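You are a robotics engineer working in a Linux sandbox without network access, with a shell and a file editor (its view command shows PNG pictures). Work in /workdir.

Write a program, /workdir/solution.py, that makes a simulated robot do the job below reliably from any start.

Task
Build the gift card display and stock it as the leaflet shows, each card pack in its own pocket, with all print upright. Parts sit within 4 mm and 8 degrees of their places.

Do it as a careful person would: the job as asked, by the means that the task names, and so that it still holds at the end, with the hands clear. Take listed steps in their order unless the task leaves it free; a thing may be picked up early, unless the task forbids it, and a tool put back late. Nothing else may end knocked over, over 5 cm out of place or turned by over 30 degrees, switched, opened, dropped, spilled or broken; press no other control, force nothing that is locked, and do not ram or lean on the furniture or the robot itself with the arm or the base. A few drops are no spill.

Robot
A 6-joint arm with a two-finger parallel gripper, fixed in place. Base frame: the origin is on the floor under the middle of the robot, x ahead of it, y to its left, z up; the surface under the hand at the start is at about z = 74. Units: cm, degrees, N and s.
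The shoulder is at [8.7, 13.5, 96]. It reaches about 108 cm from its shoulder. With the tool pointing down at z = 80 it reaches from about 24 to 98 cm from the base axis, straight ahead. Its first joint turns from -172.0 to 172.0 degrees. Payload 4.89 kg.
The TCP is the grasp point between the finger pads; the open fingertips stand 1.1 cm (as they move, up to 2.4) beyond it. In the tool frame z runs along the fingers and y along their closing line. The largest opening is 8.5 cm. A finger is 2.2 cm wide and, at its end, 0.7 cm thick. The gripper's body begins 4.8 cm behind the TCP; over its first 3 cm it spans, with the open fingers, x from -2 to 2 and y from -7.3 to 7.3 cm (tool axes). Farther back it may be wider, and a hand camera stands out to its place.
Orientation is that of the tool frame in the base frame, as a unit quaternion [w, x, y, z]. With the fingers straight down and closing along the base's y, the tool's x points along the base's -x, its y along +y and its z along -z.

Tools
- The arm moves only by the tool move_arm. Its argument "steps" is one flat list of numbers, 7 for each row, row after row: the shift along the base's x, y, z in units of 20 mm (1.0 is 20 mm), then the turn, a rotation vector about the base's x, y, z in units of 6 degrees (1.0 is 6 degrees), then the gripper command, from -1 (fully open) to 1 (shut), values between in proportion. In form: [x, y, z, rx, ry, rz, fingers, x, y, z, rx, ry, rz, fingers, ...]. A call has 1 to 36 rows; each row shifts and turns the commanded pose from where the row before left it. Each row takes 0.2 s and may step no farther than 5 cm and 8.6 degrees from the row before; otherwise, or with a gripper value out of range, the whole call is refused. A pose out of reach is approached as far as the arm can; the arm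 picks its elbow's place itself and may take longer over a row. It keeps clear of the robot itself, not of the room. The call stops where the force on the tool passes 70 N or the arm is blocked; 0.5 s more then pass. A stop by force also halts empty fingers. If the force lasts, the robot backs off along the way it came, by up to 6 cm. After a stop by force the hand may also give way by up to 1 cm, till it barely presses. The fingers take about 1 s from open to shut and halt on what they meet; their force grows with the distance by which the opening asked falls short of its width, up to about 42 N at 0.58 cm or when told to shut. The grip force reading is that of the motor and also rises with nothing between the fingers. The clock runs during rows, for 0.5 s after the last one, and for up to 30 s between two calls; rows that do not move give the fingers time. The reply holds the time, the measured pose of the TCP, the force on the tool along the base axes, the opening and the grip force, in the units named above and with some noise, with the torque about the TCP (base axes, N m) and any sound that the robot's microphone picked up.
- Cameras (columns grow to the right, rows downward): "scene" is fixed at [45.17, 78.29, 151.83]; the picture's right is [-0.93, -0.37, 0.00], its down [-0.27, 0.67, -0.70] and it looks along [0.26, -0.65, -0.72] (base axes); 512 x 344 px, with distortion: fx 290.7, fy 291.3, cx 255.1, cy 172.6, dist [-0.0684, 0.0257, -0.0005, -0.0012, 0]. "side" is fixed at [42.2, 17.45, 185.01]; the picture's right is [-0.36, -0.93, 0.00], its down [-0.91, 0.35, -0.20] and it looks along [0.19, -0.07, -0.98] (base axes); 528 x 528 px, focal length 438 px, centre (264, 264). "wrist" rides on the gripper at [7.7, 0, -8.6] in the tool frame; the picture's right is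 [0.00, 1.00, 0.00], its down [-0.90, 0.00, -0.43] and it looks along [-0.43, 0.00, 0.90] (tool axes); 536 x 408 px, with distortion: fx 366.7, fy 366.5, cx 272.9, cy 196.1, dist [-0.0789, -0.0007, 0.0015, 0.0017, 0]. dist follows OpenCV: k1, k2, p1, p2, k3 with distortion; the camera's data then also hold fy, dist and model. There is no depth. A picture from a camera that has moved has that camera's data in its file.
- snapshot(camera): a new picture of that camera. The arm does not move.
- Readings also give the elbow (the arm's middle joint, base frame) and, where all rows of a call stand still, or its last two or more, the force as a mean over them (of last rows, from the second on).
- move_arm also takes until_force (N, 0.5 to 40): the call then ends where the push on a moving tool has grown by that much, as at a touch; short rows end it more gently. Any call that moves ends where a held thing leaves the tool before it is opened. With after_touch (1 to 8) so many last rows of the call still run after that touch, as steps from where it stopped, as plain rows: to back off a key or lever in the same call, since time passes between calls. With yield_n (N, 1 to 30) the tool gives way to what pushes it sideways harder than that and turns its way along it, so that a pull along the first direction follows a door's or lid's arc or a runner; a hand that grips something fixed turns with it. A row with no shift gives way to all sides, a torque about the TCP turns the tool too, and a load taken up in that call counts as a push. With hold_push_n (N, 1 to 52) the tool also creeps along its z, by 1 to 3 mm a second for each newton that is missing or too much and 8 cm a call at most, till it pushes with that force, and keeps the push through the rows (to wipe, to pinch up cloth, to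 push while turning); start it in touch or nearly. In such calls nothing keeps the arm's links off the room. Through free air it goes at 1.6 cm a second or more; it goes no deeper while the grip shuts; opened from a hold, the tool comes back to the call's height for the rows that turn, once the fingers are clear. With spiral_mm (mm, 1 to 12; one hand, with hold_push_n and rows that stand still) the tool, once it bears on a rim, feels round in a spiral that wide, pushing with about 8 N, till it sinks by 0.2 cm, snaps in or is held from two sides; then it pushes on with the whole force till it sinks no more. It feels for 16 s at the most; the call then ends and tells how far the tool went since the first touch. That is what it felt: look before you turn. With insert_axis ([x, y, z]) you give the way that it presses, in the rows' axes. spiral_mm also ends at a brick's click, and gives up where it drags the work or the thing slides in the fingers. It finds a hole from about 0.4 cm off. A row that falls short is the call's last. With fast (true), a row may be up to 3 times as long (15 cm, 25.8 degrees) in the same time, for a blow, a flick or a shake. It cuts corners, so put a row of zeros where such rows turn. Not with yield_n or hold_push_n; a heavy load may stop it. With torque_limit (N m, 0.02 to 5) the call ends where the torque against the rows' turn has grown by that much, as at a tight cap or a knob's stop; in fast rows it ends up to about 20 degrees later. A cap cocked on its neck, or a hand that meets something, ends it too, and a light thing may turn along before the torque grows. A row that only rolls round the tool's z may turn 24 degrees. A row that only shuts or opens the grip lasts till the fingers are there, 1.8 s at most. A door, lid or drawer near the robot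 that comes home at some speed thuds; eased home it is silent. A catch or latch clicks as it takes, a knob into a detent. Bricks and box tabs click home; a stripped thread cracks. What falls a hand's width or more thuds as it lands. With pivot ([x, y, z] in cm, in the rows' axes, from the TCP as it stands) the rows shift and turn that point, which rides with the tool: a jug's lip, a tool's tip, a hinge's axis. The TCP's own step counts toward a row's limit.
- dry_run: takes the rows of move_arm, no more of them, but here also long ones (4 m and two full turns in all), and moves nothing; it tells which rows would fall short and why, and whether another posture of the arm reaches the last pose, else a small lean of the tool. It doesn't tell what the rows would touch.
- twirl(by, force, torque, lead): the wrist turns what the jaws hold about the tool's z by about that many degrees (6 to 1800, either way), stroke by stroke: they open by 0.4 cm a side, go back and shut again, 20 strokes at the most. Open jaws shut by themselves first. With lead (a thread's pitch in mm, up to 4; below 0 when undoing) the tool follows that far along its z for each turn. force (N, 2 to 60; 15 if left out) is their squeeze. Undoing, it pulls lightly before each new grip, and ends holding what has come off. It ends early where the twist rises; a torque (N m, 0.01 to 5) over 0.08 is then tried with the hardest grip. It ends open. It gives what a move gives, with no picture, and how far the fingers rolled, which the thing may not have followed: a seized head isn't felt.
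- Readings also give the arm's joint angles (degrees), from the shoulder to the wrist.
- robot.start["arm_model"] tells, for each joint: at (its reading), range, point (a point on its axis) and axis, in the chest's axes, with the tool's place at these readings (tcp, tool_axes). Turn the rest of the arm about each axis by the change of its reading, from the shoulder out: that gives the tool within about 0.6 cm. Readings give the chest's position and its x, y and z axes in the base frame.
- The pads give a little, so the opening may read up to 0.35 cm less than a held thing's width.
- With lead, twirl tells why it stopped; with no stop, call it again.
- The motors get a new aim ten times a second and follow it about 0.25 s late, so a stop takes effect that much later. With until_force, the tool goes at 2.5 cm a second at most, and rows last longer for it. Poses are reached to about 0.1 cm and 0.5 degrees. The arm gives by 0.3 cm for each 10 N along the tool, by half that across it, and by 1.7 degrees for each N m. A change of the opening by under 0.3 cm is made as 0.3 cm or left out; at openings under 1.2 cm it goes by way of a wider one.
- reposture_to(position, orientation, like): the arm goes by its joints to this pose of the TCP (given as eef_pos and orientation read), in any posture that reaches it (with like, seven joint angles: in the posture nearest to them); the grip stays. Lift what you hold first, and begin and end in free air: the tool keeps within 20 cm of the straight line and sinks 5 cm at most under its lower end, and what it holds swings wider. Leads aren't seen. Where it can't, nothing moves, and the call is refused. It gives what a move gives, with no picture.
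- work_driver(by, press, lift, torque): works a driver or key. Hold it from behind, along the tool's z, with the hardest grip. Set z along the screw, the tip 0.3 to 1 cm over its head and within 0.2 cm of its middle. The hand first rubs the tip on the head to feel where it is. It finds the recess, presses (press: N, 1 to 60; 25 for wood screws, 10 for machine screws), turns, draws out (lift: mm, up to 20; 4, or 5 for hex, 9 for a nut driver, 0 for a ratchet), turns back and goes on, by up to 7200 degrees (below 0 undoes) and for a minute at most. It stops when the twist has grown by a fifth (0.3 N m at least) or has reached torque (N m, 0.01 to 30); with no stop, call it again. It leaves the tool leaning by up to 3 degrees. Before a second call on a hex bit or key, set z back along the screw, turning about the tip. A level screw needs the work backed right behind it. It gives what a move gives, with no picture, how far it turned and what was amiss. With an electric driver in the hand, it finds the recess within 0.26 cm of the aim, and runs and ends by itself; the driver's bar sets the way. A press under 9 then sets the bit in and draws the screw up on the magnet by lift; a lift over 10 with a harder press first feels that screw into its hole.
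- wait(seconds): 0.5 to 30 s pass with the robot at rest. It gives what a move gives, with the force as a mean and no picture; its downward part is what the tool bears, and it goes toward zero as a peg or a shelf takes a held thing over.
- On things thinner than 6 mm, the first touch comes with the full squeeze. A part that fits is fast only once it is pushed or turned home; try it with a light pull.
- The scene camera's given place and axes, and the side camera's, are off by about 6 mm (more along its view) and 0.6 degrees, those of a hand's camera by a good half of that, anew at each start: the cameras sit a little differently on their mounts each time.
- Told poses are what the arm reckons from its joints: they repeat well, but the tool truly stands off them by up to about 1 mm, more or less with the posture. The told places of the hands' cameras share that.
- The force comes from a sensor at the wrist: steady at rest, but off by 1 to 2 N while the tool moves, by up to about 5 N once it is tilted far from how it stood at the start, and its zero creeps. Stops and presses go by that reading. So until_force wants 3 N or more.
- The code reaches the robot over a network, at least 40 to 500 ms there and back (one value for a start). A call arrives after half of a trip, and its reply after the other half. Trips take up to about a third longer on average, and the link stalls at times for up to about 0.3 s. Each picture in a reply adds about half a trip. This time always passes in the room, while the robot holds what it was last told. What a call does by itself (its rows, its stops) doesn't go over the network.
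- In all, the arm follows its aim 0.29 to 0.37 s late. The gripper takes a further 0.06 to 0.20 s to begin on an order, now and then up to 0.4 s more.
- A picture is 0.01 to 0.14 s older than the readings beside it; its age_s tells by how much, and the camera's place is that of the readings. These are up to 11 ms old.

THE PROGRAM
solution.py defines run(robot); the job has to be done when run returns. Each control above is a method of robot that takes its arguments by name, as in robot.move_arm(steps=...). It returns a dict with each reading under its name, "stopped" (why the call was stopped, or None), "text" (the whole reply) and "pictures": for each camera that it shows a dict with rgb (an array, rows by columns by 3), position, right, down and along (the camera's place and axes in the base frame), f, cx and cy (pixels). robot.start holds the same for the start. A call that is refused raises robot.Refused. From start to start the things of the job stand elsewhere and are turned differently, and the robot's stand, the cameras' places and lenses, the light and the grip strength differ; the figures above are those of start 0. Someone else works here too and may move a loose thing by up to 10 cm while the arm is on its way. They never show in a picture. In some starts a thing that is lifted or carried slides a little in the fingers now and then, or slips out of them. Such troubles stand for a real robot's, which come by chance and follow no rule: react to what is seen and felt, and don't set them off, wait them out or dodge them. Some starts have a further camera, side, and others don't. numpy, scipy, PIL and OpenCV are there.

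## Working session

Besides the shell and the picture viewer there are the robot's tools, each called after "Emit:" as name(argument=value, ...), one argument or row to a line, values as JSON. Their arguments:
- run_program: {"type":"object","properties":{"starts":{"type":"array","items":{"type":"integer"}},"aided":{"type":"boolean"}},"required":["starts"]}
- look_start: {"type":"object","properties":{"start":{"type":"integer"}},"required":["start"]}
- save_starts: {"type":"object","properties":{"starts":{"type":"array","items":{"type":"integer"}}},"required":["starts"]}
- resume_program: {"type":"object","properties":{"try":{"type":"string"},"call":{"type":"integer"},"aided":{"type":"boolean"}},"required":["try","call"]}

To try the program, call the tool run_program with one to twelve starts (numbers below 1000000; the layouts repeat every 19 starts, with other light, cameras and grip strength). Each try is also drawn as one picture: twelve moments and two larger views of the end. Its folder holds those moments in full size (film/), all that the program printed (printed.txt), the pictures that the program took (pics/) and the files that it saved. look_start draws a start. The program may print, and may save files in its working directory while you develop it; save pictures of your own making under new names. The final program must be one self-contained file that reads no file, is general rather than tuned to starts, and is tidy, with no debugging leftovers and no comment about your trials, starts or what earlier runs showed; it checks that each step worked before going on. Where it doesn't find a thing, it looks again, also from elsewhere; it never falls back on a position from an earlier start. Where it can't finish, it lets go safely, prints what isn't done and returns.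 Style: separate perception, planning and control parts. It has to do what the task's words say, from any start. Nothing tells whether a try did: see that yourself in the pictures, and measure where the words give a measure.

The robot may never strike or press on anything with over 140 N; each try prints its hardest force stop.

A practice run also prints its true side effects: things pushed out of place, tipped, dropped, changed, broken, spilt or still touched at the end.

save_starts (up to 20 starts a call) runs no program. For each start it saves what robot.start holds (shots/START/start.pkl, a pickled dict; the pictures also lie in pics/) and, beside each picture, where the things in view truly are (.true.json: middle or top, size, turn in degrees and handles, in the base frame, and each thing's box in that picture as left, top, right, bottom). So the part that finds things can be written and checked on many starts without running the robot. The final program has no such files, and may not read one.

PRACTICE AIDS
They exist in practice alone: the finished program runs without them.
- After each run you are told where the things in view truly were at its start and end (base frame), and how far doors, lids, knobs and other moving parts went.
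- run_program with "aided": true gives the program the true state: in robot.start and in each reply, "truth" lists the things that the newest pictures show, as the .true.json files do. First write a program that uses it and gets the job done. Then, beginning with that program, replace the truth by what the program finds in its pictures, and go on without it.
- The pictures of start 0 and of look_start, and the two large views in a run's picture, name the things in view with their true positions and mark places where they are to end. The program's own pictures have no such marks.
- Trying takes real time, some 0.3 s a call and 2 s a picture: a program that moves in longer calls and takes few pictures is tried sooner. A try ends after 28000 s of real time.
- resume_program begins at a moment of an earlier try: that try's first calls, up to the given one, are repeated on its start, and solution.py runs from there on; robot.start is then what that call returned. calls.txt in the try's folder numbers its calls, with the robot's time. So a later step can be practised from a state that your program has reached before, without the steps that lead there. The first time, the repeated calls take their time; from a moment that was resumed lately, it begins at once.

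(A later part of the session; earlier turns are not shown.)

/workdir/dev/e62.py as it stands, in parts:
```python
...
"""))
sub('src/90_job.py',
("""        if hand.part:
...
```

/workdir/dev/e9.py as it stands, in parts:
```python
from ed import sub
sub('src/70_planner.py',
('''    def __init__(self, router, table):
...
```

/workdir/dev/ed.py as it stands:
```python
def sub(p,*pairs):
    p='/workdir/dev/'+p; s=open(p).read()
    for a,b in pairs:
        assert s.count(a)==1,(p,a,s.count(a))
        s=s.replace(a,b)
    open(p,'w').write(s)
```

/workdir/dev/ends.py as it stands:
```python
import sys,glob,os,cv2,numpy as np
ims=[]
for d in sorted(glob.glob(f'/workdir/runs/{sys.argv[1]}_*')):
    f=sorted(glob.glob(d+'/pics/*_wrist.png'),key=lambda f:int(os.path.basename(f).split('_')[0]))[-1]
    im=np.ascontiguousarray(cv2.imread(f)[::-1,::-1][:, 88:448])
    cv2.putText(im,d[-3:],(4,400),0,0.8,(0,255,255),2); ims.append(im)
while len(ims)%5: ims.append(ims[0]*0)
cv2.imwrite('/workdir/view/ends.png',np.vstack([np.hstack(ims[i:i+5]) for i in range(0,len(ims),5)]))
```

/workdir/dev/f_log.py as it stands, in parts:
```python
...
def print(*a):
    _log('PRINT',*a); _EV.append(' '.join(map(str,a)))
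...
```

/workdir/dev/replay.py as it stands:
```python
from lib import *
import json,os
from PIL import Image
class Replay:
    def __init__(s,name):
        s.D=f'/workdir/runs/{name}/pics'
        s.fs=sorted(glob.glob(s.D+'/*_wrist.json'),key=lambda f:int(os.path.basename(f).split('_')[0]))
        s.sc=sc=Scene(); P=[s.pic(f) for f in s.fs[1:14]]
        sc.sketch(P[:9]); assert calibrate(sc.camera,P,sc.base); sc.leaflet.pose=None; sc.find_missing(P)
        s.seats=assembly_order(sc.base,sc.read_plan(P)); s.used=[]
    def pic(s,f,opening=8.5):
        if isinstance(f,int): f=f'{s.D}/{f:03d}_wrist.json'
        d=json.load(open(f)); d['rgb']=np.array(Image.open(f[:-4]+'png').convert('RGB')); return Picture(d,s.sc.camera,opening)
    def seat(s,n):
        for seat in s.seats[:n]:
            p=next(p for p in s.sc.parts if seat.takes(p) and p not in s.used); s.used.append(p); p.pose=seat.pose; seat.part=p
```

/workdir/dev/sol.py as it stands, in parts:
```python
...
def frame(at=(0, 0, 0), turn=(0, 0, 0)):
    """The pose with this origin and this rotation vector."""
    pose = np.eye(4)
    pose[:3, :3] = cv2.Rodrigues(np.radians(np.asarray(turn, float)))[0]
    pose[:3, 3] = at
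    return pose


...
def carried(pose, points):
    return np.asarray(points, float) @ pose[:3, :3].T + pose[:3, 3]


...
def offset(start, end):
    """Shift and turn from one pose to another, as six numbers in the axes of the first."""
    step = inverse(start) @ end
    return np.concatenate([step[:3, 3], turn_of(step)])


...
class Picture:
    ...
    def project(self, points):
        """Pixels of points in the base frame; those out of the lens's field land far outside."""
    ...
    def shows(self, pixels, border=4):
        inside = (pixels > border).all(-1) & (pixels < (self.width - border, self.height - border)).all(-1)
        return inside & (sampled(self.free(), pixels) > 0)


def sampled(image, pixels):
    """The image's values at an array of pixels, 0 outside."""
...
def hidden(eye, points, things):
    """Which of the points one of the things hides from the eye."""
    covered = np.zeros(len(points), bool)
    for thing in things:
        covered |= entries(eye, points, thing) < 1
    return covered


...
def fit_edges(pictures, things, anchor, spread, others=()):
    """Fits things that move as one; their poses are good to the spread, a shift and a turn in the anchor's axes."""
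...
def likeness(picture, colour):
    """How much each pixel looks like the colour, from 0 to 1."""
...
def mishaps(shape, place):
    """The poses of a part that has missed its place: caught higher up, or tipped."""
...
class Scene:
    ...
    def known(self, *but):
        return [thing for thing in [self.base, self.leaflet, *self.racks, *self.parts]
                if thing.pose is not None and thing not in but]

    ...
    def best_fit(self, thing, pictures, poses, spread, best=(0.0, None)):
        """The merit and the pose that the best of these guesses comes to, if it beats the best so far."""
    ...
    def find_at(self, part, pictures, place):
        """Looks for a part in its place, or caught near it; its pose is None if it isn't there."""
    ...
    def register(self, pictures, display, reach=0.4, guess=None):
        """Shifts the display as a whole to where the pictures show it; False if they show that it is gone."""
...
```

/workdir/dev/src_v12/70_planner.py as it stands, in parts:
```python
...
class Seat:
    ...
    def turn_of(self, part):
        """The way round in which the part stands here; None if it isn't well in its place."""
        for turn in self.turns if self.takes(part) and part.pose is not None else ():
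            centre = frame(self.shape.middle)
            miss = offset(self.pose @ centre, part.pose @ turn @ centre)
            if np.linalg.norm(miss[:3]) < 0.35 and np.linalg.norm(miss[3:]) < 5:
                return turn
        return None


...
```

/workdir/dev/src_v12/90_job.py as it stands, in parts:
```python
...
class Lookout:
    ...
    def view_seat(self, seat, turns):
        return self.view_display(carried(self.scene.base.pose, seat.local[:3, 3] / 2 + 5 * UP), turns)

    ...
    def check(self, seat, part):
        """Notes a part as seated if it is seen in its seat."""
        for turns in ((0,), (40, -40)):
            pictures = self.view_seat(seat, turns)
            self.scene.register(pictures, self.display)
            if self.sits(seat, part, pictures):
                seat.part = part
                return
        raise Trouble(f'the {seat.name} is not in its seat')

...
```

View /workdir/view/a.png

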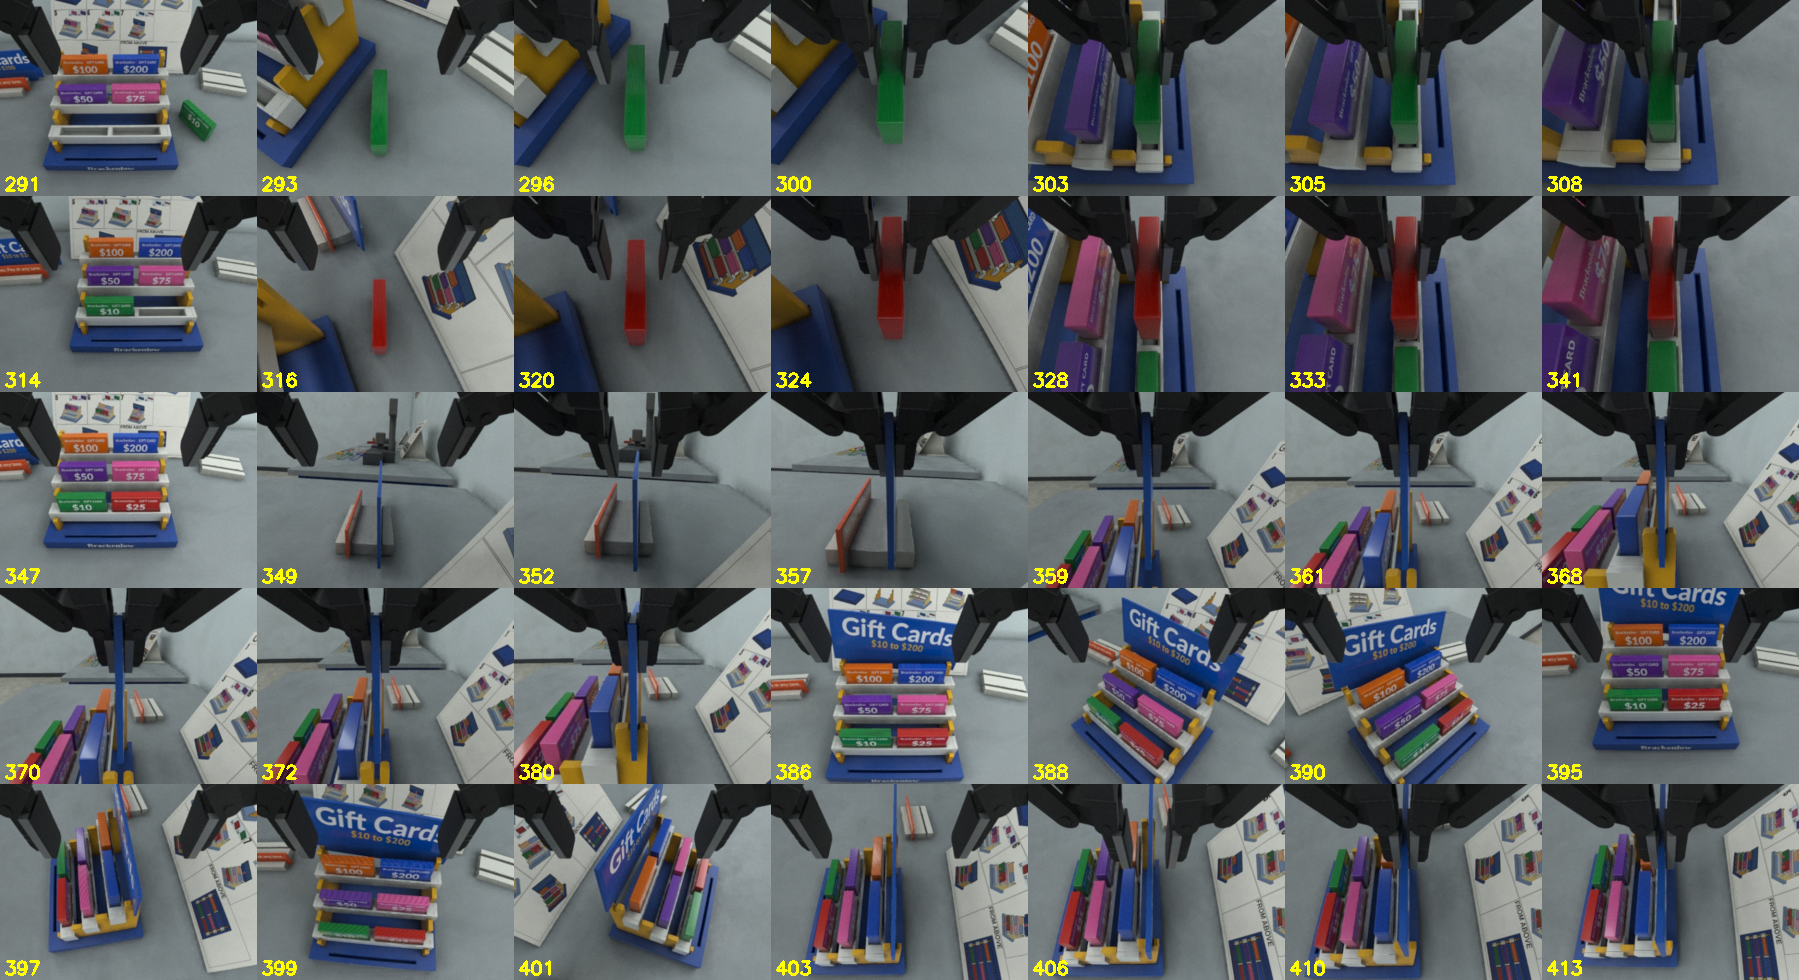

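```bash
cd /workdir/dev && export OMP_NUM_THREADS=1 && cat > t62.py <<'EOF'
from replay import *
R=Replay('040_start192'); sc=R.sc; R.seat(12); disp=[sc.base]+R.used; seat=R.seats[11]; p=seat.part
for ns in ((386,),(388,390),(395,397,399,401)):
    P=[R.pic(n) for n in ns]; sc.register(P,disp[:-1]); sc.find_at(p,P,seat.pose)
    print(ns,offset(seat.pose,p.pose),fit_edges(P,[p],p.level,(.01,)*6,sc.known(p)).merit)
EOF
python t62.py; cat > t63.py <<'EOF'
from replay import *
import multiprocessing as mp
def job(d):
    R=Replay(os.path.basename(d)); sc=R.sc; R.seat(13); disp=[sc.base]+R.used; out=[]
    P=[R.pic(f) for f in R.fs[-3:]]
    sc.register(P,disp)
    for seat in R.seats[:5]:
        sc.find_at(seat.part,P,seat.pose)
        if seat.part.pose is None: seat.part.pose=seat.pose
    for S,tag in ((P,'3'),(P[2:],'1'),(P[:2],'2')):
      for seat in R.seats[5:]:
        p=seat.part; row=[]
        for lean in (3,1):
            sp=lambda _:(0.3,0.15,0.3,lean,1,0.6)
            m,pose=sc.best_fit(p,S,[seat.pose],sp); c=frame(p.shape.middle)
            mm=sc.best_fit(p,S,mishaps(p.shape,seat.pose),sp)[0] if m<1.05 else 0
            o=offset(seat.pose@c,pose@c) if pose is not None else np.full(6,9)
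            row+=[m,mm,np.linalg.norm(o[:3]),np.linalg.norm(o[3:])]
        out.append((d[-3:],tag,seat.name.split()[-1],*row)); p.pose=seat.pose
    return out
ds=[d for d in sorted(glob.glob('/workdir/runs/040_*')+glob.glob('/workdir/runs/036_*')) if not d.endswith('184')]
with mp.Pool(2) as Pl: res=sum(Pl.map(job,ds,1),[])
pickle.dump(res,open('t63.pkl','wb'))
for tag in '312':
  for k in ('pack','header','strip'):
    A=np.array([r[3:] for r in res if r[1]==tag and r[2]==k])
    for j,l in ((0,3),(4,1)):
        a=A[:,j:j+4]; print(tag,k,'lean',l,'merit min/5%',a[:,0].min().round(2),np.percentile(a[:,0],5).round(2),'false mishaps',(a[:,1]>a[:,0]+0.05).sum(),'shift max',a[:,2].max().round(2),'turn 90%/max',np.percentile(a[:,3],90).round(1),a[:,3].max().round(1),len(a))
EOF
time python t63.py
```

```text
(386,) [-0.056  0.286  1.214  2.455  6.642 -0.133] 1.220179431182029
(388, 390) [-0.127  0.268  1.167  0.827  5.979 -0.933] 1.1520039808885931
(395, 397, 399, 401) [-0.08   0.188  1.41   0.933  5.55  -0.854] 0.9176888866829813
3 pack lean 3 merit min/5% 1.16 1.22 false mishaps 0 shift max 0.21 turn 90%/max 3.9 4.8 114
3 pack lean 1 merit min/5% 1.15 1.21 false mishaps 0 shift max 0.19 turn 90%/max 1.3 1.5 114
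3 header lean 3 merit min/5% 1.06 1.07 false mishaps 0 shift max 0.25 turn 90%/max 1.7 3.4 19
3 header lean 1 merit min/5% 1.01 1.05 false mishaps 0 shift max 0.25 turn 90%/max 0.7 1.1 19
3 strip lean 3 merit min/5% 1.22 1.24 false mishaps 0 shift max 0.1 turn 90%/max 0.4 0.6 19
3 strip lean 1 merit min/5% 1.22 1.22 false mishaps 0 shift max 0.1 turn 90%/max 0.3 0.4 19
1 pack lean 3 merit min/5% 1.04 1.17 false mishaps 0 shift max 0.16 turn 90%/max 3.1 3.8 114
1 pack lean 1 merit min/5% 1.02 1.09 false mishaps 4 shift max 0.15 turn 90%/max 0.5 0.7 114
1 header lean 3 merit min/5% 1.05 1.06 false mishaps 0 shift max 0.17 turn 90%/max 2.0 3.5 19
1 header lean 1 merit min/5% 0.97 0.98 false mishaps 1 shift max 0.2 turn 90%/max 0.3 0.7 19
1 strip lean 3 merit min/5% 1.15 1.23 false mishaps 0 shift max 0.14 turn 90%/max 0.5 0.7 19
1 strip lean 1 merit min/5% 1.17 1.23 false mishaps 0 shift max 0.14 turn 90%/max 0.2 0.2 19
2 pack lean 3 merit min/5% 1.13 1.19 false mishaps 0 shift max 0.21 turn 90%/max 3.2 4.3 114
2 pack lean 1 merit min/5% 1.1 1.17 false mishaps 0 shift max 0.19 turn 90%/max 0.9 1.1 114
2 header lean 3 merit min/5% 0.99 1.01 false mishaps 3 shift max 0.25 turn 90%/max 1.9 2.8 19
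2 header lean 1 merit min/5% 0.99 1.0 false mishaps 4 shift max 0.25 turn 90%/max 0.6 0.8 19
2 strip lean 3 merit min/5% 0.0 0.0 false mishaps 10 shift max 15.59 turn 90%/max 15.6 15.6 19
2 strip lean 1 merit min/5% 0.0 0.0 false mishaps 10 shift max 15.59 turn 90%/max 15.6 15.6 19
real	6m26.866s
user	11m51.322s
sys	0m1.722s
```

```bash
cd /workdir/dev && export OMP_NUM_THREADS=1 && grep -n -A22 "^def likeness" src/*.py | cut -d- -f3- | head -60; grep -n -B1 -A12 "^COLOURS\|^HUES" src/*.py | cut -d- -f3- | head -30; cat > t64.py <<'EOF'
from replay import *
import multiprocessing as mp
def share(th,P,others):
    pts=carried(th.pose,th.shape.core); sh=[]
    for p in P:
        px=p.project(pts); seen=p.shows(px)&~hidden(p.pose[:3,3],pts,others); sh+=list(sampled(likeness(p,th.colour),px[seen]))
    return np.mean(sh) if sh else np.nan,len(sh)
def job(d):
    R=Replay(os.path.basename(d)); sc=R.sc; R.seat(13); disp=[sc.base]+R.used; out=[]
    P=[R.pic(f) for f in R.fs[-4:]]
    sc.register(P[1:],disp)
    for S,tag in ((P[1:],'3'),(P[3:],'1'),(P[1:3],'2'),(P[:1],'c')):
      for seat in R.seats[5:]:
        p=seat.part; f=fit_edges(S,[p],p.level,(0.3,0.15,0.3,3,1,0.6),sc.known(p)); t=replace(p,pose=f.motion@p.pose)
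        out.append((d[-3:],tag,seat.name,*share(t,S,sc.known(p)),f.expected,f.merit))
    return out
ds=[d for d in sorted(glob.glob('/workdir/runs/040_*')+glob.glob('/workdir/runs/036_*')) if not d.endswith('184')]
with mp.Pool(2) as Pl: res=sum(Pl.map(job,ds,1),[])
for k in sorted({r[2] for r in res}):
  print(k,end=': ')
  for tag in '312c':
    A=np.array([r[3:] for r in res if r[1]==tag and r[2]==k]); print(tag,'share %.2f/%.2f'%(np.nanmin(A[:,0]),np.nanmedian(A[:,0])),'n',int(A[:,1].min()),'exp %.0f'%A[:,2].min(),end=' | ')
  print()
EOF
time python t64.py
```

```text
src/50_finder.py:23:def likeness(picture, colour):
    """How much each pixel looks like the colour, from 0 to 1."""
    if colour not in picture.cache:
        hue, saturation, value = np.moveaxis(balanced(picture), 2, 0)
        if colour == 'white':
            image = np.clip((value - 1.15) / 0.4, 0, 1) * np.clip((0.3 - saturation) / 0.1, 0, 1)
            size = 2 * int(1.3 * picture.focal[0] / max(picture.pose[2, 3] - TABLE_HEIGHT, 12)) + 1
            image = cv2.morphologyEx(image, cv2.MORPH_CLOSE, cv2.getStructuringElement(cv2.MORPH_ELLIPSE, (size, size)))
        else:
            middle, width = HUES[colour]
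            image = np.exp(-(wrapped(hue - middle) / width) ** 4) * np.clip((saturation - 0.15) / 0.15, 0, 1)
            image = cv2.morphologyEx(image * (value > 0.2), cv2.MORPH_CLOSE, np.ones((5, 5)))
        picture.cache[colour] = (255 * image).astype(np.uint8)
    return picture.cache[colour] * np.float32(1 / 255)


def narrowed(picture, colour):
    """The picture with only those edges that lie in or next to about this colour."""
    narrow = copy(picture)
    if colour in HUES:
        hue, saturation, _ = np.moveaxis(balanced(picture), 2, 0)
        akin = (np.abs(wrapped(hue - HUES[colour][0])) < 45) & (saturation > 0.2)
        narrow.slopes = np.array(picture.slopes) * cv2.dilate(akin.astype(np.uint8), np.ones((5, 5)))[..., None]

src/50_finder.py:5:HUES = {'red': (2, 9), 'coral': (13, 8), 'orange': (21, 9), 'yellow': (38, 11), 'green': (133, 30),
        'blue': (224, 20), 'purple': (271, 22), 'pink': (334, 16)}
TABLE_AREA = ((16.0, 122.0), (-76.0, 70.0))


def balanced(picture):
    """Hue, saturation and value of the picture, with the grey table as the unit of colour."""
    if 'grey' not in picture.cache:
        pixels = picture.project(grid(np.arange(30, 100, 1.0), np.arange(-60, 55, 1.0), [TABLE_HEIGHT]))
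        colours = sampled(picture.rgb, pixels[picture.shows(pixels)])
        greys = colours[colours.min(1) > 0.72 * colours.max(1)]
        if len(greys) < 50:
            greys = picture.rgb[picture.free() > 0]
blue pack: 3 share 0.85/0.96 n 81 exp 140 | 1 share 0.94/0.97 n 27 exp 49 | 2 share 0.92/0.96 n 54 exp 91 | c share 0.93/0.96 n 27 exp 38 | 
green pack: 3 share 0.92/0.95 n 108 exp 144 | 1 share 0.92/0.96 n 36 exp 49 | 2 share 0.90/0.96 n 72 exp 95 | c share 0.71/0.85 n 27 exp 42 | 
header: 3 share 0.68/0.73 n 70 exp 158 | 1 share 0.67/0.70 n 28 exp 54 | 2 share 0.69/0.75 n 42 exp 103 | c share 0.70/0.74 n 19 exp 22 | 
orange pack: 3 share 0.86/0.99 n 81 exp 141 | 1 share 0.98/0.99 n 27 exp 49 | 2 share 0.82/0.99 n 54 exp 91 | c share 0.98/1.00 n 27 exp 42 | 
pink pack: 3 share 0.91/0.94 n 99 exp 144 | 1 share 0.75/0.84 n 27 exp 49 | 2 share 0.85/0.99 n 72 exp 94 | c share 0.98/0.99 n 27 exp 42 | 
purple pack: 3 share 0.87/0.91 n 99 exp 144 | 1 share 0.72/0.78 n 27 exp 50 | 2 share 0.76/0.96 n 72 exp 95 | c share 0.87/0.99 n 27 exp 43 | 
red pack: 3 share 0.95/0.97 n 108 exp 145 | 1 share 0.98/0.99 n 36 exp 49 | 2 share 0.92/0.95 n 72 exp 97 | c share 0.78/0.84 n 36 exp 43 | 
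strip: 3 share 0.45/0.49 n 81 exp 147 | 1 share 0.83/0.90 n 27 exp 49 | 2 share 0.24/0.29 n 54 exp 98 | c share 0.52/0.98 n 27 exp 49 | 
real	5m6.893s
user	9m15.011s
sys	0m1.480s
```

```bash
cd /workdir/dev && cat > e64.py <<'EOF'
from ed import sub
sub('src/70_planner.py',("np.linalg.norm(miss[3:]) < 5:","np.linalg.norm(miss[3:]) < 7:"))
sub('src/90_job.py',
("""        \"\"\"Notes a part as seated if it is seen in its seat.\"\"\"
        for turns in ((0,), (40, -40)):
            pictures = self.view_seat(seat, turns)
""","""        \"\"\"Notes a part as seated if it is seen in its seat.\"\"\"
        pictures = []
        for turns in ((0,), (40, -40)):
            pictures += self.view_seat(seat, turns)
"""))
EOF
PYTHONPATH=. python e64.py && python build.py && python unused.py; diff final_v12.py ../solution.py; md5sum ../solution.py; rm -rf src_v13; cp -r src src_v13; cp ../solution.py cand_v13.py; python -m py_compile ../solution.py && rm -rf ../__pycache__
```

```text
2164 lines
120
538     trials = random.uniform(-1, 1, (3000, 6)) * random.uniform(0.3, 1, (3000, 1)) * spread
539     trials[0] = 0
542         columns = np.clip(np.rint(trials.astype(np.float32) @ moves.T).astype(int) + width // 2, 0, width - 1)
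543         scores = soft[np.arange(len(used)), columns] @ weights - 0.015 * ((trials / spread) ** 2).sum(1)
544         best = trials[np.argsort(-scores)[:kept]]
546         trials = np.vstack([best, around + scatter * spread * random.normal(size=around.shape)])
565         trials = [replace(thing, pose=moved @ inverse(anchor) @ thing.pose) for thing in things]
566         return [EdgeSight(picture, trial, [*others, *(other for other in trials if other is not trial)], reach, moved)
567                 for picture in pictures for trial in trials]
909             trial = replace(thing, pose=pose)
910             fit = fit_edges(pictures, [trial], trial.level, spread(trial), others)
911             trial.pose = fit.motion @ pose
912             if fit.merit > best[0] and fit.expected > 11 and self.plausible(trial, pictures, others):
913                 best = fit.merit, trial.pose
919         best = self.best_fit(thing, pictures, poses, lambda trial: freedom(trial, 1.4))
934             self.face_print(part, pictures, either_way_up=abs(part.pose[2, 2]) < 0.7)
948             rack.pose = self.best_fit(rack, pictures, poses, lambda trial: freedom(trial, 0.4))[1]
990     def face_print(self, part, pictures, either_way_up, enough=1.0):
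1031                 trial = replace(part, pose=pads @ frame(shift, (0, pivot, 0)) @ hold)
1032                 fit = fit_edges([picture], [trial], pads, (along, across, down, lean, turn, lean), self.known(part))
1035                     best = merit, fit.motion @ trial.pose
1043         trials = [replace(thing, pose=motion @ thing.pose) for thing in display]
1045         fit = fit_edges(pictures, trials, trials[0].level, spread, self.known(*display))
1048             for thing, trial in zip(display, trials):
1049                 thing.pose = fit.motion @ trial.pose
1870         self.scene.face_print(part, pictures, either_way_up=True, enough=0.16)
2128             print(f'Looking again, as {trouble}.')
2158         print('The display is built and stocked.')
2164         print(f'Stopped, as {trouble}. Not done: {undone}.')
1277c1277
<             if np.linalg.norm(miss[:3]) < 0.35 and np.linalg.norm(miss[3:]) < 5:
---
>             if np.linalg.norm(miss[:3]) < 0.35 and np.linalg.norm(miss[3:]) < 7:
1874a1875
>         pictures = []
1876c1877
<             pictures = self.view_seat(seat, turns)
---
>             pictures += self.view_seat(seat, turns)
ea5cb93ae52f8bf43e00f07335d74561  ../solution.py
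```

Emit:
run_program(
  starts=[200,201,202,203,204,205,206,207,208,209],
)

```text
start 200: the program ran to its end; ended at 709 s after 360 calls; force stops 0; side effects: none; picture: runs/041_start200/film.png
truly, at the start (base frame, cm): stepped side middle [76.4, -32.1, 81.9], turned -94.0 degrees; stepped side middle [81.4, -32.4, 81.9], turned -94.0 degrees; card shelf middle [49.2, 15.2, 75.6], turned -110.0 degrees; card shelf middle [63.0, 25.7, 75.6], turned -104.0 degrees; card shelf middle [72.3, 25.0, 75.6], turned -85.0 degrees; green card pack middle [76.5, -20.3, 76.7], turned 166.0 degrees; red card pack middle [66.0, -21.4, 76.7], turned -154.0 degrees; purple card pack middle [54.4, -39.7, 76.7], turned -53.0 degrees; pink card pack middle [65.3, -32.3, 76.7], turned 92.0 degrees; orange card pack middle [79.5, -47.0, 76.7], turned 123.0 degrees; blue card pack middle [54.2, -23.4, 76.7], turned 110.0 degrees; orange strip middle [79.2, 28.9, 76.8], turned -95.0 degrees; header sign middle [83.5, 28.5, 79.8], turned -95.0 degrees; display base middle [67.5, -3.0, 75.3], turned -90.0 degrees
truly, at the end (base frame, cm): stepped side middle [68.3, 7.1, 82.1], turned 0.0 degrees; stepped side middle [68.3, -13.1, 82.1], turned 0.0 degrees; card shelf middle [62.8, -3.0, 78.8], turned -90.0 degrees; card shelf middle [67.6, -3.1, 82.0], turned 90.0 degrees; card shelf middle [72.4, -3.0, 85.2], turned -90.0 degrees; green card pack middle [62.8, 1.8, 81.1], turned 90.0 degrees; red card pack middle [62.8, -7.8, 81.1], turned 90.0 degrees; purple card pack middle [67.6, 1.8, 84.3], turned -90.0 degrees; pink card pack middle [67.6, -7.9, 84.3], turned 90.0 degrees; orange card pack middle [72.5, 1.7, 87.5], turned 90.0 degrees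; blue card pack middle [72.4, -7.8, 87.5], turned 90.0 degrees; orange strip middle [59.1, -3.0, 77.0], turned -90.0 degrees; header sign middle [75.1, -3.1, 91.5], turned -90.0 degrees; display base middle [67.5, -3.0, 75.3], turned -90.0 degrees
Looking again, as the shelf has moved.
The display is built and stocked.

start 201: the program ran to its end; ended at 853 s after 428 calls; force stops 0; side effects: none; picture: runs/041_start201/film.png
truly, at the start (base frame, cm): stepped side middle [75.7, -30.2, 81.9], turned -115.0 degrees; stepped side middle [80.3, -32.3, 81.9], turned -115.0 degrees; card shelf middle [47.2, 3.8, 75.6], turned 100.0 degrees; card shelf middle [59.2, 26.5, 75.6], turned -102.0 degrees; card shelf middle [68.3, 30.1, 75.6], turned -83.0 degrees; green card pack middle [68.5, -33.7, 76.7], turned 97.0 degrees; red card pack middle [59.1, -38.0, 76.7], turned -166.0 degrees; purple card pack middle [54.1, -21.0, 76.7], turned 0.0 degrees; pink card pack middle [41.7, -31.0, 76.7], turned 52.0 degrees; orange card pack middle [93.9, -32.6, 76.7], turned 35.0 degrees; blue card pack middle [68.8, -19.5, 76.7], turned 12.0 degrees; orange strip middle [79.0, 26.9, 76.8], turned -76.0 degrees; header sign middle [83.2, 27.9, 79.8], turned -76.0 degrees; side rack middle [78.0, -31.3, 75.0], turned -115.0 degrees
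truly, at the end (base frame, cm): stepped side middle [68.3, 7.1, 82.1], turned 0.0 degrees; stepped side middle [68.3, -13.1, 82.1], turned 0.0 degrees; card shelf middle [62.8, -3.1, 78.8], turned 90.0 degrees; card shelf middle [67.6, -3.0, 82.0], turned -90.0 degrees; card shelf middle [72.4, -3.1, 85.2], turned -90.0 degrees; green card pack middle [62.8, 1.7, 81.1], turned -90.0 degrees; red card pack middle [62.8, -8.0, 81.1], turned -90.0 degrees; purple card pack middle [67.7, 1.7, 84.3], turned 90.0 degrees; pink card pack middle [67.7, -7.9, 84.3], turned 90.0 degrees; orange card pack middle [72.4, 1.7, 87.5], turned -90.0 degrees; blue card pack middle [72.3, -7.8, 87.5], turned -90.0 degrees; orange strip middle [59.1, -3.0, 77.0], turned -90.0 degrees; header sign middle [75.1, -3.1, 91.5], turned -90.0 degrees; display base middle [67.5, -3.0, 75.3], turned -90.0 degrees
Looking again, as the shelf has moved.
Looking again, as the arm stopped on its way: stopped in row 7: the held thing left the tool; the commanded pose is now the measured one.
The display is built and stocked.

start 202: the program ran to its end; ended at 740 s after 349 calls; force stops 0; side effects: none; picture: runs/041_start202/film.png
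truly, at the start (base frame, cm): stepped side middle [89.7, -25.4, 81.9], turned -94.0 degrees; stepped side middle [94.6, -25.8, 81.9], turned -94.0 degrees; card shelf middle [55.8, 19.3, 75.6], turned -70.0 degrees; card shelf middle [72.6, 28.7, 75.6], turned -84.0 degrees; card shelf middle [81.6, 30.9, 75.6], turned -88.0 degrees; green card pack middle [73.3, -29.3, 76.7], turned -40.0 degrees; red card pack middle [55.3, -35.1, 76.7], turned -72.0 degrees; purple card pack middle [93.9, -8.1, 76.7], turned 64.0 degrees; pink card pack middle [65.8, -30.2, 76.7], turned -97.0 degrees; orange card pack middle [76.1, -22.4, 76.7], turned -177.0 degrees; blue card pack middle [56.6, -16.9, 76.7], turned 19.0 degrees; orange strip middle [89.7, 33.5, 76.8], turned -89.0 degrees; header sign middle [94.0, 33.6, 79.8], turned -89.0 degrees; display base middle [77.5, 2.0, 75.3], turned -90.0 degrees
truly, at the end (base frame, cm): stepped side middle [78.3, 12.1, 82.1], turned 0.0 degrees; stepped side middle [78.3, -8.1, 82.1], turned 0.0 degrees; card shelf middle [72.8, 2.1, 78.8], turned 90.0 degrees; card shelf middle [77.6, 2.0, 82.0], turned -90.0 degrees; card shelf middle [82.4, 2.1, 85.2], turned 90.0 degrees; green card pack middle [72.8, 6.9, 81.1], turned -90.0 degrees; red card pack middle [72.8, -2.7, 81.1], turned -90.0 degrees; purple card pack middle [77.6, 6.8, 84.3], turned -90.0 degrees; pink card pack middle [77.6, -2.8, 84.3], turned 90.0 degrees; orange card pack middle [82.3, 6.9, 87.5], turned 90.0 degrees; blue card pack middle [82.5, -2.7, 87.5], turned -90.0 degrees; orange strip middle [69.1, 2.0, 77.0], turned -90.0 degrees; header sign middle [85.1, 2.0, 91.5], turned -90.0 degrees; display base middle [77.5, 2.0, 75.3], turned -90.0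 degrees
The display is built and stocked.

start 203: the program ran to its end; ended at 843 s after 371 calls; force stops 0; side effects: none; picture: runs/041_start203/film.png
truly, at the start (base frame, cm): stepped side middle [86.4, -21.1, 81.9], turned -94.0 degrees; stepped side middle [91.3, -21.5, 81.9], turned -94.0 degrees; card shelf middle [54.3, 31.4, 75.6], turned -156.0 degrees; card shelf middle [69.5, 45.5, 75.6], turned -85.0 degrees; card shelf middle [77.2, 36.1, 75.6], turned -84.0 degrees; green card pack middle [77.4, -18.0, 76.7], turned -106.0 degrees; red card pack middle [49.5, 0.5, 76.7], turned -95.0 degrees; purple card pack middle [59.7, 1.5, 76.7], turned 98.0 degrees; pink card pack middle [77.8, -10.4, 76.7], turned 179.0 degrees; orange card pack middle [93.2, -36.6, 76.7], turned -141.0 degrees; blue card pack middle [70.1, -25.7, 76.7], turned -15.0 degrees; orange strip middle [88.2, 35.9, 76.8], turned -101.0 degrees; header sign middle [92.4, 35.1, 79.8], turned -101.0 degrees
truly, at the end (base frame, cm): stepped side middle [78.3, 17.1, 82.1], turned 0.0 degrees; stepped side middle [78.3, -3.1, 82.1], turned 0.0 degrees; card shelf middle [72.8, 6.9, 78.8], turned 90.0 degrees; card shelf middle [77.6, 7.1, 82.0], turned 90.0 degrees; card shelf middle [82.4, 6.9, 85.2], turned -90.0 degrees; green card pack middle [72.9, 11.7, 81.1], turned -90.0 degrees; red card pack middle [72.9, 2.0, 81.1], turned -90.0 degrees; purple card pack middle [77.7, 12.0, 84.3], turned 90.0 degrees; pink card pack middle [77.7, 2.2, 84.3], turned -90.0 degrees; orange card pack middle [82.4, 11.8, 87.5], turned 90.0 degrees; blue card pack middle [82.5, 2.1, 87.5], turned 90.0 degrees; orange strip middle [69.1, 7.0, 77.0], turned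 -90.0 degrees; header sign middle [85.1, 7.0, 91.5], turned -90.0 degrees; display base middle [77.5, 7.0, 75.3], turned -90.0 degrees
The display is built and stocked.

start 204: the program ran to its end; ended at 808 s after 381 calls; force stops 0; side effects: none; picture: runs/041_start204/film.png
truly, at the start (base frame, cm): stepped side middle [80.0, -36.1, 81.9], turned -64.0 degrees; stepped side middle [84.5, -33.9, 81.9], turned -64.0 degrees; card shelf middle [44.8, 11.5, 75.6], turned -123.0 degrees; card shelf middle [64.6, 28.9, 75.6], turned -69.0 degrees; card shelf middle [87.8, 1.8, 75.6], turned 91.0 degrees; green card pack middle [41.8, -28.6, 76.7], turned 46.0 degrees; red card pack middle [56.8, -22.5, 76.7], turned -110.0 degrees; purple card pack middle [42.3, -11.2, 76.7], turned -60.0 degrees; pink card pack middle [70.5, -47.0, 76.7], turned -84.0 degrees; orange card pack middle [70.2, -23.8, 76.7], turned 98.0 degrees; blue card pack middle [59.0, -45.4, 76.7], turned 87.0 degrees; orange strip middle [82.7, 28.6, 76.8], turned -89.0 degrees; header sign middle [87.0, 28.7, 79.8], turned -89.0 degrees; display base middle [67.5, -3.0, 75.3], turned -90.0 degrees
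truly, at the end (base frame, cm): stepped side middle [68.3, 7.1, 82.1], turned 0.0 degrees; stepped side middle [68.3, -13.1, 82.1], turned 0.0 degrees; card shelf middle [62.8, -3.1, 78.8], turned 90.0 degrees; card shelf middle [67.6, -3.0, 82.0], turned 90.0 degrees; card shelf middle [72.4, -3.0, 85.2], turned -90.0 degrees; green card pack middle [62.8, 1.7, 81.1], turned 90.0 degrees; red card pack middle [62.8, -8.0, 81.1], turned -90.0 degrees; purple card pack middle [67.6, 1.8, 84.3], turned 90.0 degrees; pink card pack middle [67.6, -7.8, 84.3], turned 91.0 degrees; orange card pack middle [72.3, 1.9, 87.5], turned 90.0 degrees; blue card pack middle [72.4, -7.8, 87.5], turned 90.0 degrees; orange strip middle [59.1, -3.0, 77.0], turned -90.0 degrees; header sign middle [75.0, -3.0, 91.5], turned -90.0 degrees; display base middle [67.5, -3.0, 75.3], turned -90.0 degrees
The display is built and stocked.

start 205: the program ran to its end; ended at 708 s after 366 calls; force stops 0; side effects: none; picture: runs/041_start205/film.png
truly, at the start (base frame, cm): stepped side middle [75.5, -21.9, 81.9], turned -63.0 degrees; stepped side middle [80.0, -19.6, 81.9], turned -63.0 degrees; card shelf middle [49.0, 20.9, 75.6], turned -138.0 degrees; card shelf middle [68.2, 29.1, 75.6], turned -105.0 degrees; card shelf middle [76.4, 32.2, 75.6], turned -85.0 degrees; green card pack middle [53.7, -6.4, 76.7], turned -112.0 degrees; red card pack middle [61.4, -17.3, 76.7], turned -63.0 degrees; purple card pack middle [64.2, -45.5, 76.7], turned 105.0 degrees; pink card pack middle [88.1, 2.5, 76.7], turned 107.0 degrees; orange card pack middle [49.0, -16.2, 76.7], turned 16.0 degrees; blue card pack middle [55.7, -25.5, 76.7], turned 165.0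 degrees; orange strip middle [83.8, 34.8, 76.8], turned -92.0 degrees; header sign middle [88.1, 34.7, 79.8], turned -92.0 degrees; display base middle [72.5, 2.0, 75.3], turned -90.0 degrees
truly, at the end (base frame, cm): stepped side middle [73.3, 12.1, 82.1], turned 0.0 degrees; stepped side middle [73.3, -8.1, 82.1], turned 0.0 degrees; card shelf middle [67.8, 1.9, 78.8], turned -90.0 degrees; card shelf middle [72.6, 1.9, 82.0], turned 90.0 degrees; card shelf middle [77.4, 2.1, 85.2], turned 90.0 degrees; green card pack middle [67.8, 6.6, 81.1], turned -90.0 degrees; red card pack middle [67.8, -3.0, 81.1], turned 90.0 degrees; purple card pack middle [72.6, 6.7, 84.3], turned -90.0 degrees; pink card pack middle [72.6, -2.9, 84.3], turned 90.0 degrees; orange card pack middle [77.5, 6.9, 87.5], turned -90.0 degrees; blue card pack middle [77.4, -2.8, 87.5], turned -90.0 degrees; orange strip middle [64.1, 2.0, 77.0], turned -90.0 degrees; header sign middle [80.1, 1.9, 91.5], turned -90.0 degrees; display base middle [72.5, 2.0, 75.3], turned -90.0 degrees; side rack middle [77.7, -20.8, 75.0], turned -63.0 degrees
Looking again, as the shelf has moved.
The display is built and stocked.

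start 206: the program ran to its end; ended at 692 s after 357 calls; force stops 0; side effects: none; picture: runs/041_start206/film.png
truly, at the start (base frame, cm): stepped side middle [80.8, -22.7, 81.9], turned -103.0 degrees; stepped side middle [85.7, -23.8, 81.9], turned -103.0 degrees; card shelf middle [62.4, 48.0, 75.6], turned 111.0 degrees; card shelf middle [58.2, 23.1, 75.6], turned -90.0 degrees; card shelf middle [75.9, 33.2, 75.6], turned 84.0 degrees; green card pack middle [64.3, -25.6, 76.7], turned 78.0 degrees; red card pack middle [55.6, -10.9, 76.7], turned 99.0 degrees; purple card pack middle [47.3, -13.0, 76.7], turned 163.0 degrees; pink card pack middle [72.1, -32.1, 76.7], turned -52.0 degrees; orange card pack middle [86.2, 5.8, 76.7], turned -77.0 degrees; blue card pack middle [72.1, -12.6, 76.7], turned 59.0 degrees; orange strip middle [87.1, 39.0, 76.8], turned -88.0 degrees; header sign middle [91.4, 39.1, 79.8], turned -88.0 degrees
truly, at the end (base frame, cm): stepped side middle [73.3, 17.1, 82.1], turned 0.0 degrees; stepped side middle [73.3, -3.1, 82.1], turned 0.0 degrees; card shelf middle [72.6, 6.9, 82.0], turned 90.0 degrees; card shelf middle [67.8, 6.9, 78.8], turned -90.0 degrees; card shelf middle [77.4, 6.9, 85.2], turned -90.0 degrees; green card pack middle [67.8, 11.8, 81.1], turned -91.0 degrees; red card pack middle [67.8, 2.2, 81.1], turned 90.0 degrees; purple card pack middle [72.6, 11.8, 84.3], turned 90.0 degrees; pink card pack middle [72.6, 2.1, 84.3], turned -90.0 degrees; orange card pack middle [77.4, 11.8, 87.5], turned -90.0 degrees; blue card pack middle [77.4, 2.2, 87.5], turned -90.0 degrees; orange strip middle [64.1, 7.0, 77.0], turned -90.0 degrees; header sign middle [80.0, 6.9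, 91.5], turned -90.0 degrees; display base middle [72.5, 7.0, 75.3], turned -90.0 degrees
The display is built and stocked.

start 207: the program ran to its end; ended at 710 s after 346 calls; force stops 0; side effects: none; picture: runs/041_start207/film.png
truly, at the start (base frame, cm): stepped side middle [77.0, -41.9, 81.9], turned -108.0 degrees; stepped side middle [81.8, -43.5, 81.9], turned -108.0 degrees; card shelf middle [46.5, 10.4, 75.6], turned 94.0 degrees; card shelf middle [58.0, 16.9, 75.6], turned -95.0 degrees; card shelf middle [66.3, 16.3, 75.6], turned -101.0 degrees; green card pack middle [63.3, -33.3, 76.7], turned 148.0 degrees; red card pack middle [80.5, -3.2, 76.7], turned -89.0 degrees; purple card pack middle [41.9, -36.3, 76.7], turned -90.0 degrees; pink card pack middle [78.4, -26.8, 76.7], turned -171.0 degrees; orange card pack middle [46.0, -24.0, 76.7], turned 126.0 degrees; blue card pack middle [74.2, -56.0, 76.7], turned -175.0 degrees; orange strip middle [74.5, 19.9, 76.8], turned -85.0 degrees; header sign middle [78.8, 20.3, 79.8], turned -85.0 degrees; sign rack middle [76.7, 20.1, 75.0], turned -85.0 degrees
truly, at the end (base frame, cm): stepped side middle [63.3, -2.9, 82.1], turned 0.0 degrees; stepped side middle [63.3, -23.1, 82.1], turned 0.0 degrees; card shelf middle [57.8, -12.9, 78.8], turned -90.0 degrees; card shelf middle [62.6, -13.1, 82.0], turned 90.0 degrees; card shelf middle [67.4, -12.9, 85.2], turned -90.0 degrees; green card pack middle [57.8, -8.0, 81.1], turned 90.0 degrees; red card pack middle [57.8, -17.7, 81.1], turned 90.0 degrees; purple card pack middle [62.6, -8.3, 84.3], turned -90.0 degrees; pink card pack middle [62.6, -17.9, 84.3], turned 90.0 degrees; orange card pack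 middle [67.4, -8.1, 87.5], turned 90.0 degrees; blue card pack middle [67.4, -17.7, 87.5], turned 90.0 degrees; orange strip middle [54.1, -13.0, 77.0], turned -90.0 degrees; header sign middle [70.0, -13.0, 91.5], turned -90.0 degrees; display base middle [62.5, -13.0, 75.3], turned -90.0 degrees
The display is built and stocked.

start 208: the program ran to its end; ended at 825 s after 404 calls; force stops 0; side effects: none; picture: runs/041_start208/film.png
truly, at the start (base frame, cm): stepped side middle [79.1, -19.6, 81.9], turned -106.0 degrees; stepped side middle [83.9, -20.9, 81.9], turned -106.0 degrees; card shelf middle [49.4, 6.0, 75.6], turned -70.0 degrees; card shelf middle [55.9, 45.9, 75.6], turned 66.0 degrees; card shelf middle [67.1, 32.7, 75.6], turned -103.0 degrees; green card pack middle [47.0, -8.7, 76.7], turned 13.0 degrees; red card pack middle [65.4, -28.9, 76.7], turned 167.0 degrees; purple card pack middle [82.5, 5.8, 76.7], turned -124.0 degrees; pink card pack middle [69.0, -21.0, 76.7], turned -171.0 degrees; orange card pack middle [58.0, -11.5, 76.7], turned 177.0 degrees; blue card pack middle [45.9, -15.9, 76.7], turned 178.0 degrees; orange strip middle [80.6, 39.2, 76.8], turned -102.0 degrees; header sign middle [84.8, 38.4, 79.8], turned -102.0 degrees
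truly, at the end (base frame, cm): stepped side middle [68.3, 17.1, 82.1], turned 0.0 degrees; stepped side middle [68.3, -3.1, 82.1], turned 0.0 degrees; card shelf middle [62.8, 6.9, 78.8], turned -90.0 degrees; card shelf middle [67.6, 6.9, 82.0], turned -90.0 degrees; card shelf middle [72.4, 6.9, 85.2], turned -90.0 degrees; green card pack middle [62.7, 11.7, 81.1], turned -90.0 degrees; red card pack middle [62.7, 2.1, 81.1], turned 90.0 degrees; purple card pack middle [67.6, 11.7, 84.3], turned 90.0 degrees; pink card pack middle [67.6, 2.0, 84.3], turned 90.0 degrees; orange card pack middle [72.3, 11.7, 87.5], turned 90.0 degrees; blue card pack middle [72.4, 2.1, 87.5], turned 90.0 degrees; orange strip middle [59.1, 7.0, 77.0], turned -90.0 degrees; header sign middle [75.1, 7.0, 91.5], turned -90.0 degrees; display base middle [67.5, 7.0, 75.3], turned -90.0 degrees
Looking again, as the arm stopped on its way: stopped in row 9: the held thing left the tool; the commanded pose is now the measured one.
The display is built and stocked.

start 209: the program ran to its end; ended at 687 s after 361 calls; force stops 0; side effects: none; picture: runs/041_start209/film.png
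truly, at the start (base frame, cm): stepped side middle [82.2, -21.1, 81.9], turned -90.0 degrees; stepped side middle [87.2, -21.1, 81.9], turned -90.0 degrees; card shelf middle [49.7, 15.5, 75.6], turned 137.0 degrees; card shelf middle [59.9, 42.6, 75.6], turned -89.0 degrees; card shelf middle [72.6, 38.7, 75.6], turned 127.0 degrees; green card pack middle [90.4, -7.6, 76.7], turned -47.0 degrees; red card pack middle [67.6, -25.5, 76.7], turned -79.0 degrees; purple card pack middle [71.5, -38.3, 76.7], turned 85.0 degrees; pink card pack middle [61.3, -27.4, 76.7], turned 122.0 degrees; orange card pack middle [79.1, -33.1, 76.7], turned -162.0 degrees; blue card pack middle [54.0, -14.4, 76.7], turned -13.0 degrees; orange strip middle [86.0, 38.3, 76.8], turned -90.0 degrees; header sign middle [90.3, 38.3, 79.8], turned -90.0 degrees
truly, at the end (base frame, cm): stepped side middle [73.3, 17.1, 82.1], turned 0.0 degrees; stepped side middle [73.3, -3.1, 82.1], turned 0.0 degrees; card shelf middle [67.7, 7.0, 78.8], turned -90.0 degrees; card shelf middle [72.6, 7.0, 82.0], turned 90.0 degrees; card shelf middle [77.4, 6.9, 85.2], turned 90.0 degrees; green card pack middle [67.7, 11.9, 81.1], turned -90.0 degrees; red card pack middle [67.7, 2.2, 81.1], turned 91.0 degrees; purple card pack middle [72.6, 11.8, 84.3], turned 90.0 degrees; pink card pack middle [72.6, 2.2, 84.3], turned 90.0 degrees; orange card pack middle [77.3, 11.8, 87.5], turned 90.0 degrees; blue card pack middle [77.4, 2.2, 87.5], turned -90.0 degrees; orange strip middle [64.1, 7.0, 77.0], turned -90.0 degrees; header sign middle [80.1, 7.1, 91.5], turned -90.0 degrees; display base middle [72.5, 7.0, 75.3], turned -90.0 degrees
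The display is built and stocked.
```

```bash
cd /workdir/dev && md5sum ../solution.py cand_v13.py ../runs/041_start20*/solution.py | awk '{print $1}' | sort | uniq -c && cp cand_v13.py final_v13.py && OMP_NUM_THREADS=1 python ends.py 041 && tail -14 ../solution.py && grep -n -E "^(import|from) " ../solution.py && sed -n 1,12p ../solution.py; for d in ../runs/041_start20*; do echo "$(basename $d): $(cut -c1-90 $d/printed.txt | tr '\n' '|')"; done
```

```text
     12 ea5cb93ae52f8bf43e00f07335d74561
        raise Trouble('all attempts are used up')


def run(robot):
    job = Job(robot)
    try:
        job.work()
        print('The display is built and stocked.')
    except Trouble as trouble:
        job.empty_hand()
        with suppress(Trouble):
            job.hand.rise()
        undone = ', '.join(seat.name for seat in job.empty_seats()) or 'everything'
        print(f'Stopped, as {trouble}. Not done: {undone}.')
6:import itertools
7:from collections import Counter
8:from contextlib import suppress
9:from copy import copy
10:from dataclasses import dataclass, field, replace
11:from functools import lru_cache
13:import cv2
14:import numpy as np
15:from scipy.optimize import linear_sum_assignment
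16:from scipy.spatial.transform import Rotation
"""Builds the gift card display and stocks it as its leaflet shows.

Lengths are in cm and angles in degrees. A pose is a 4 x 4 matrix; a part's own frame has its
origin in the middle of its foot, x along its length, y through its thickness and z up.
"""
import itertools
from collections import Counter
from contextlib import suppress
from copy import copy
from dataclasses import dataclass, field, replace
from functools import lru_cache

041_start200: Looking again, as the shelf has moved.|The display is built and stocked.|
041_start201: Looking again, as the shelf has moved.|Looking again, as the arm stopped on its way: stopped in row 7: the held thing left the to|The display is built and stocked.|
041_start202: The display is built and stocked.|
041_start203: The display is built and stocked.|
041_start204: The display is built and stocked.|
041_start205: Looking again, as the shelf has moved.|The display is built and stocked.|
041_start206: The display is built and stocked.|
041_start207: The display is built and stocked.|
041_start208: Looking again, as the arm stopped on its way: stopped in row 9: the held thing left the to|The display is built and stocked.|
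041_start209: The display is built and stocked.|
```

View /workdir/view/ends.png

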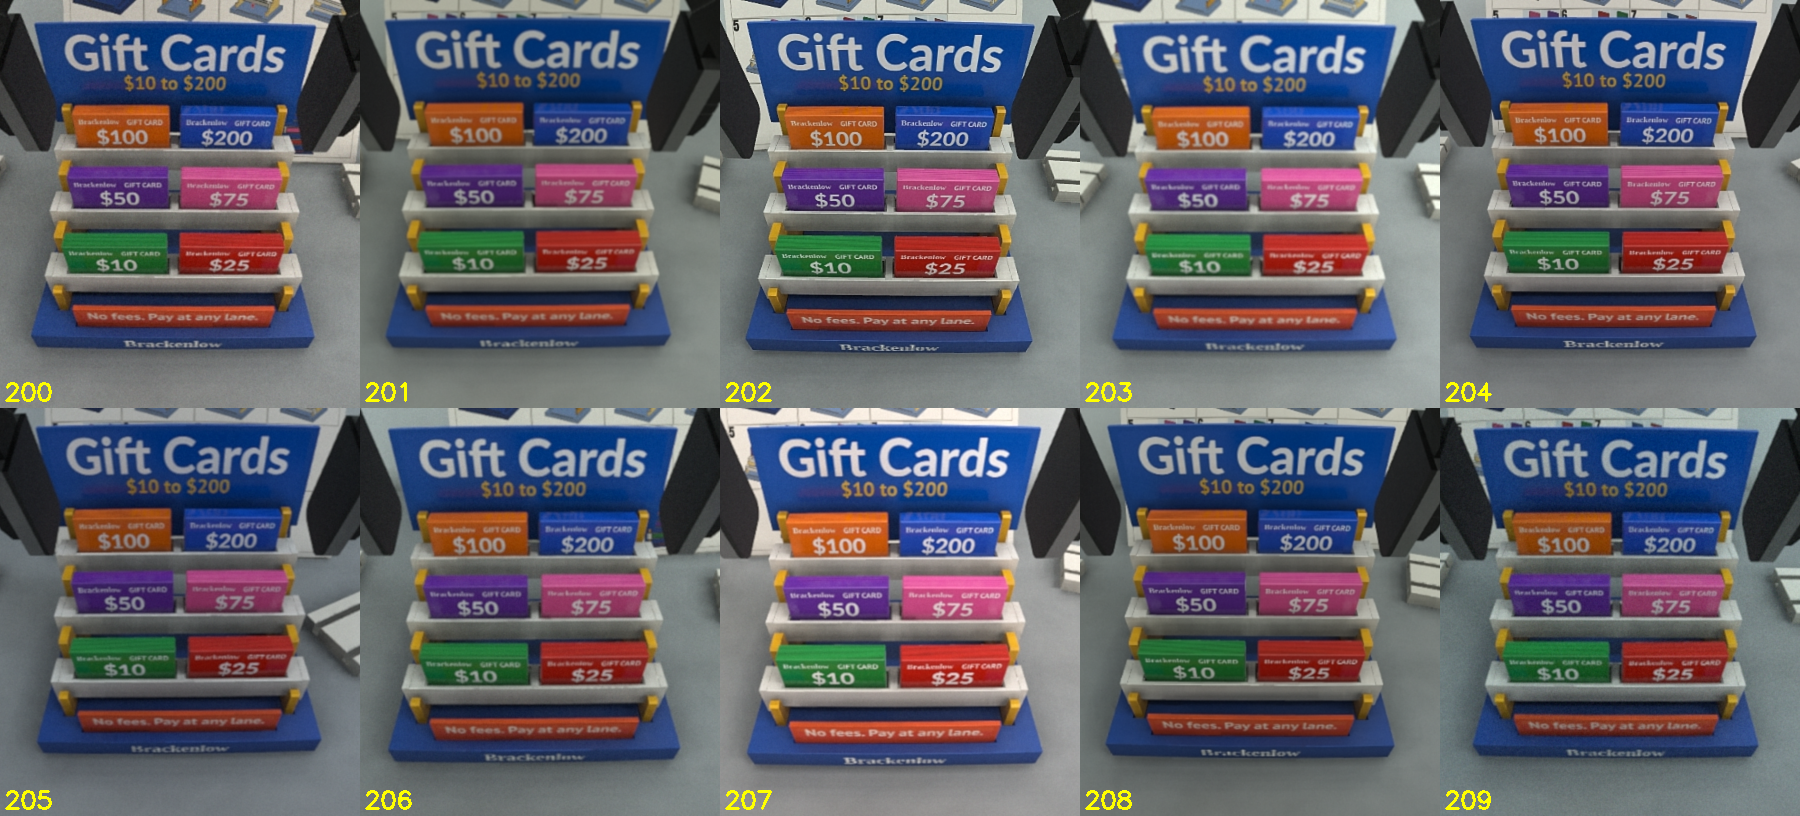

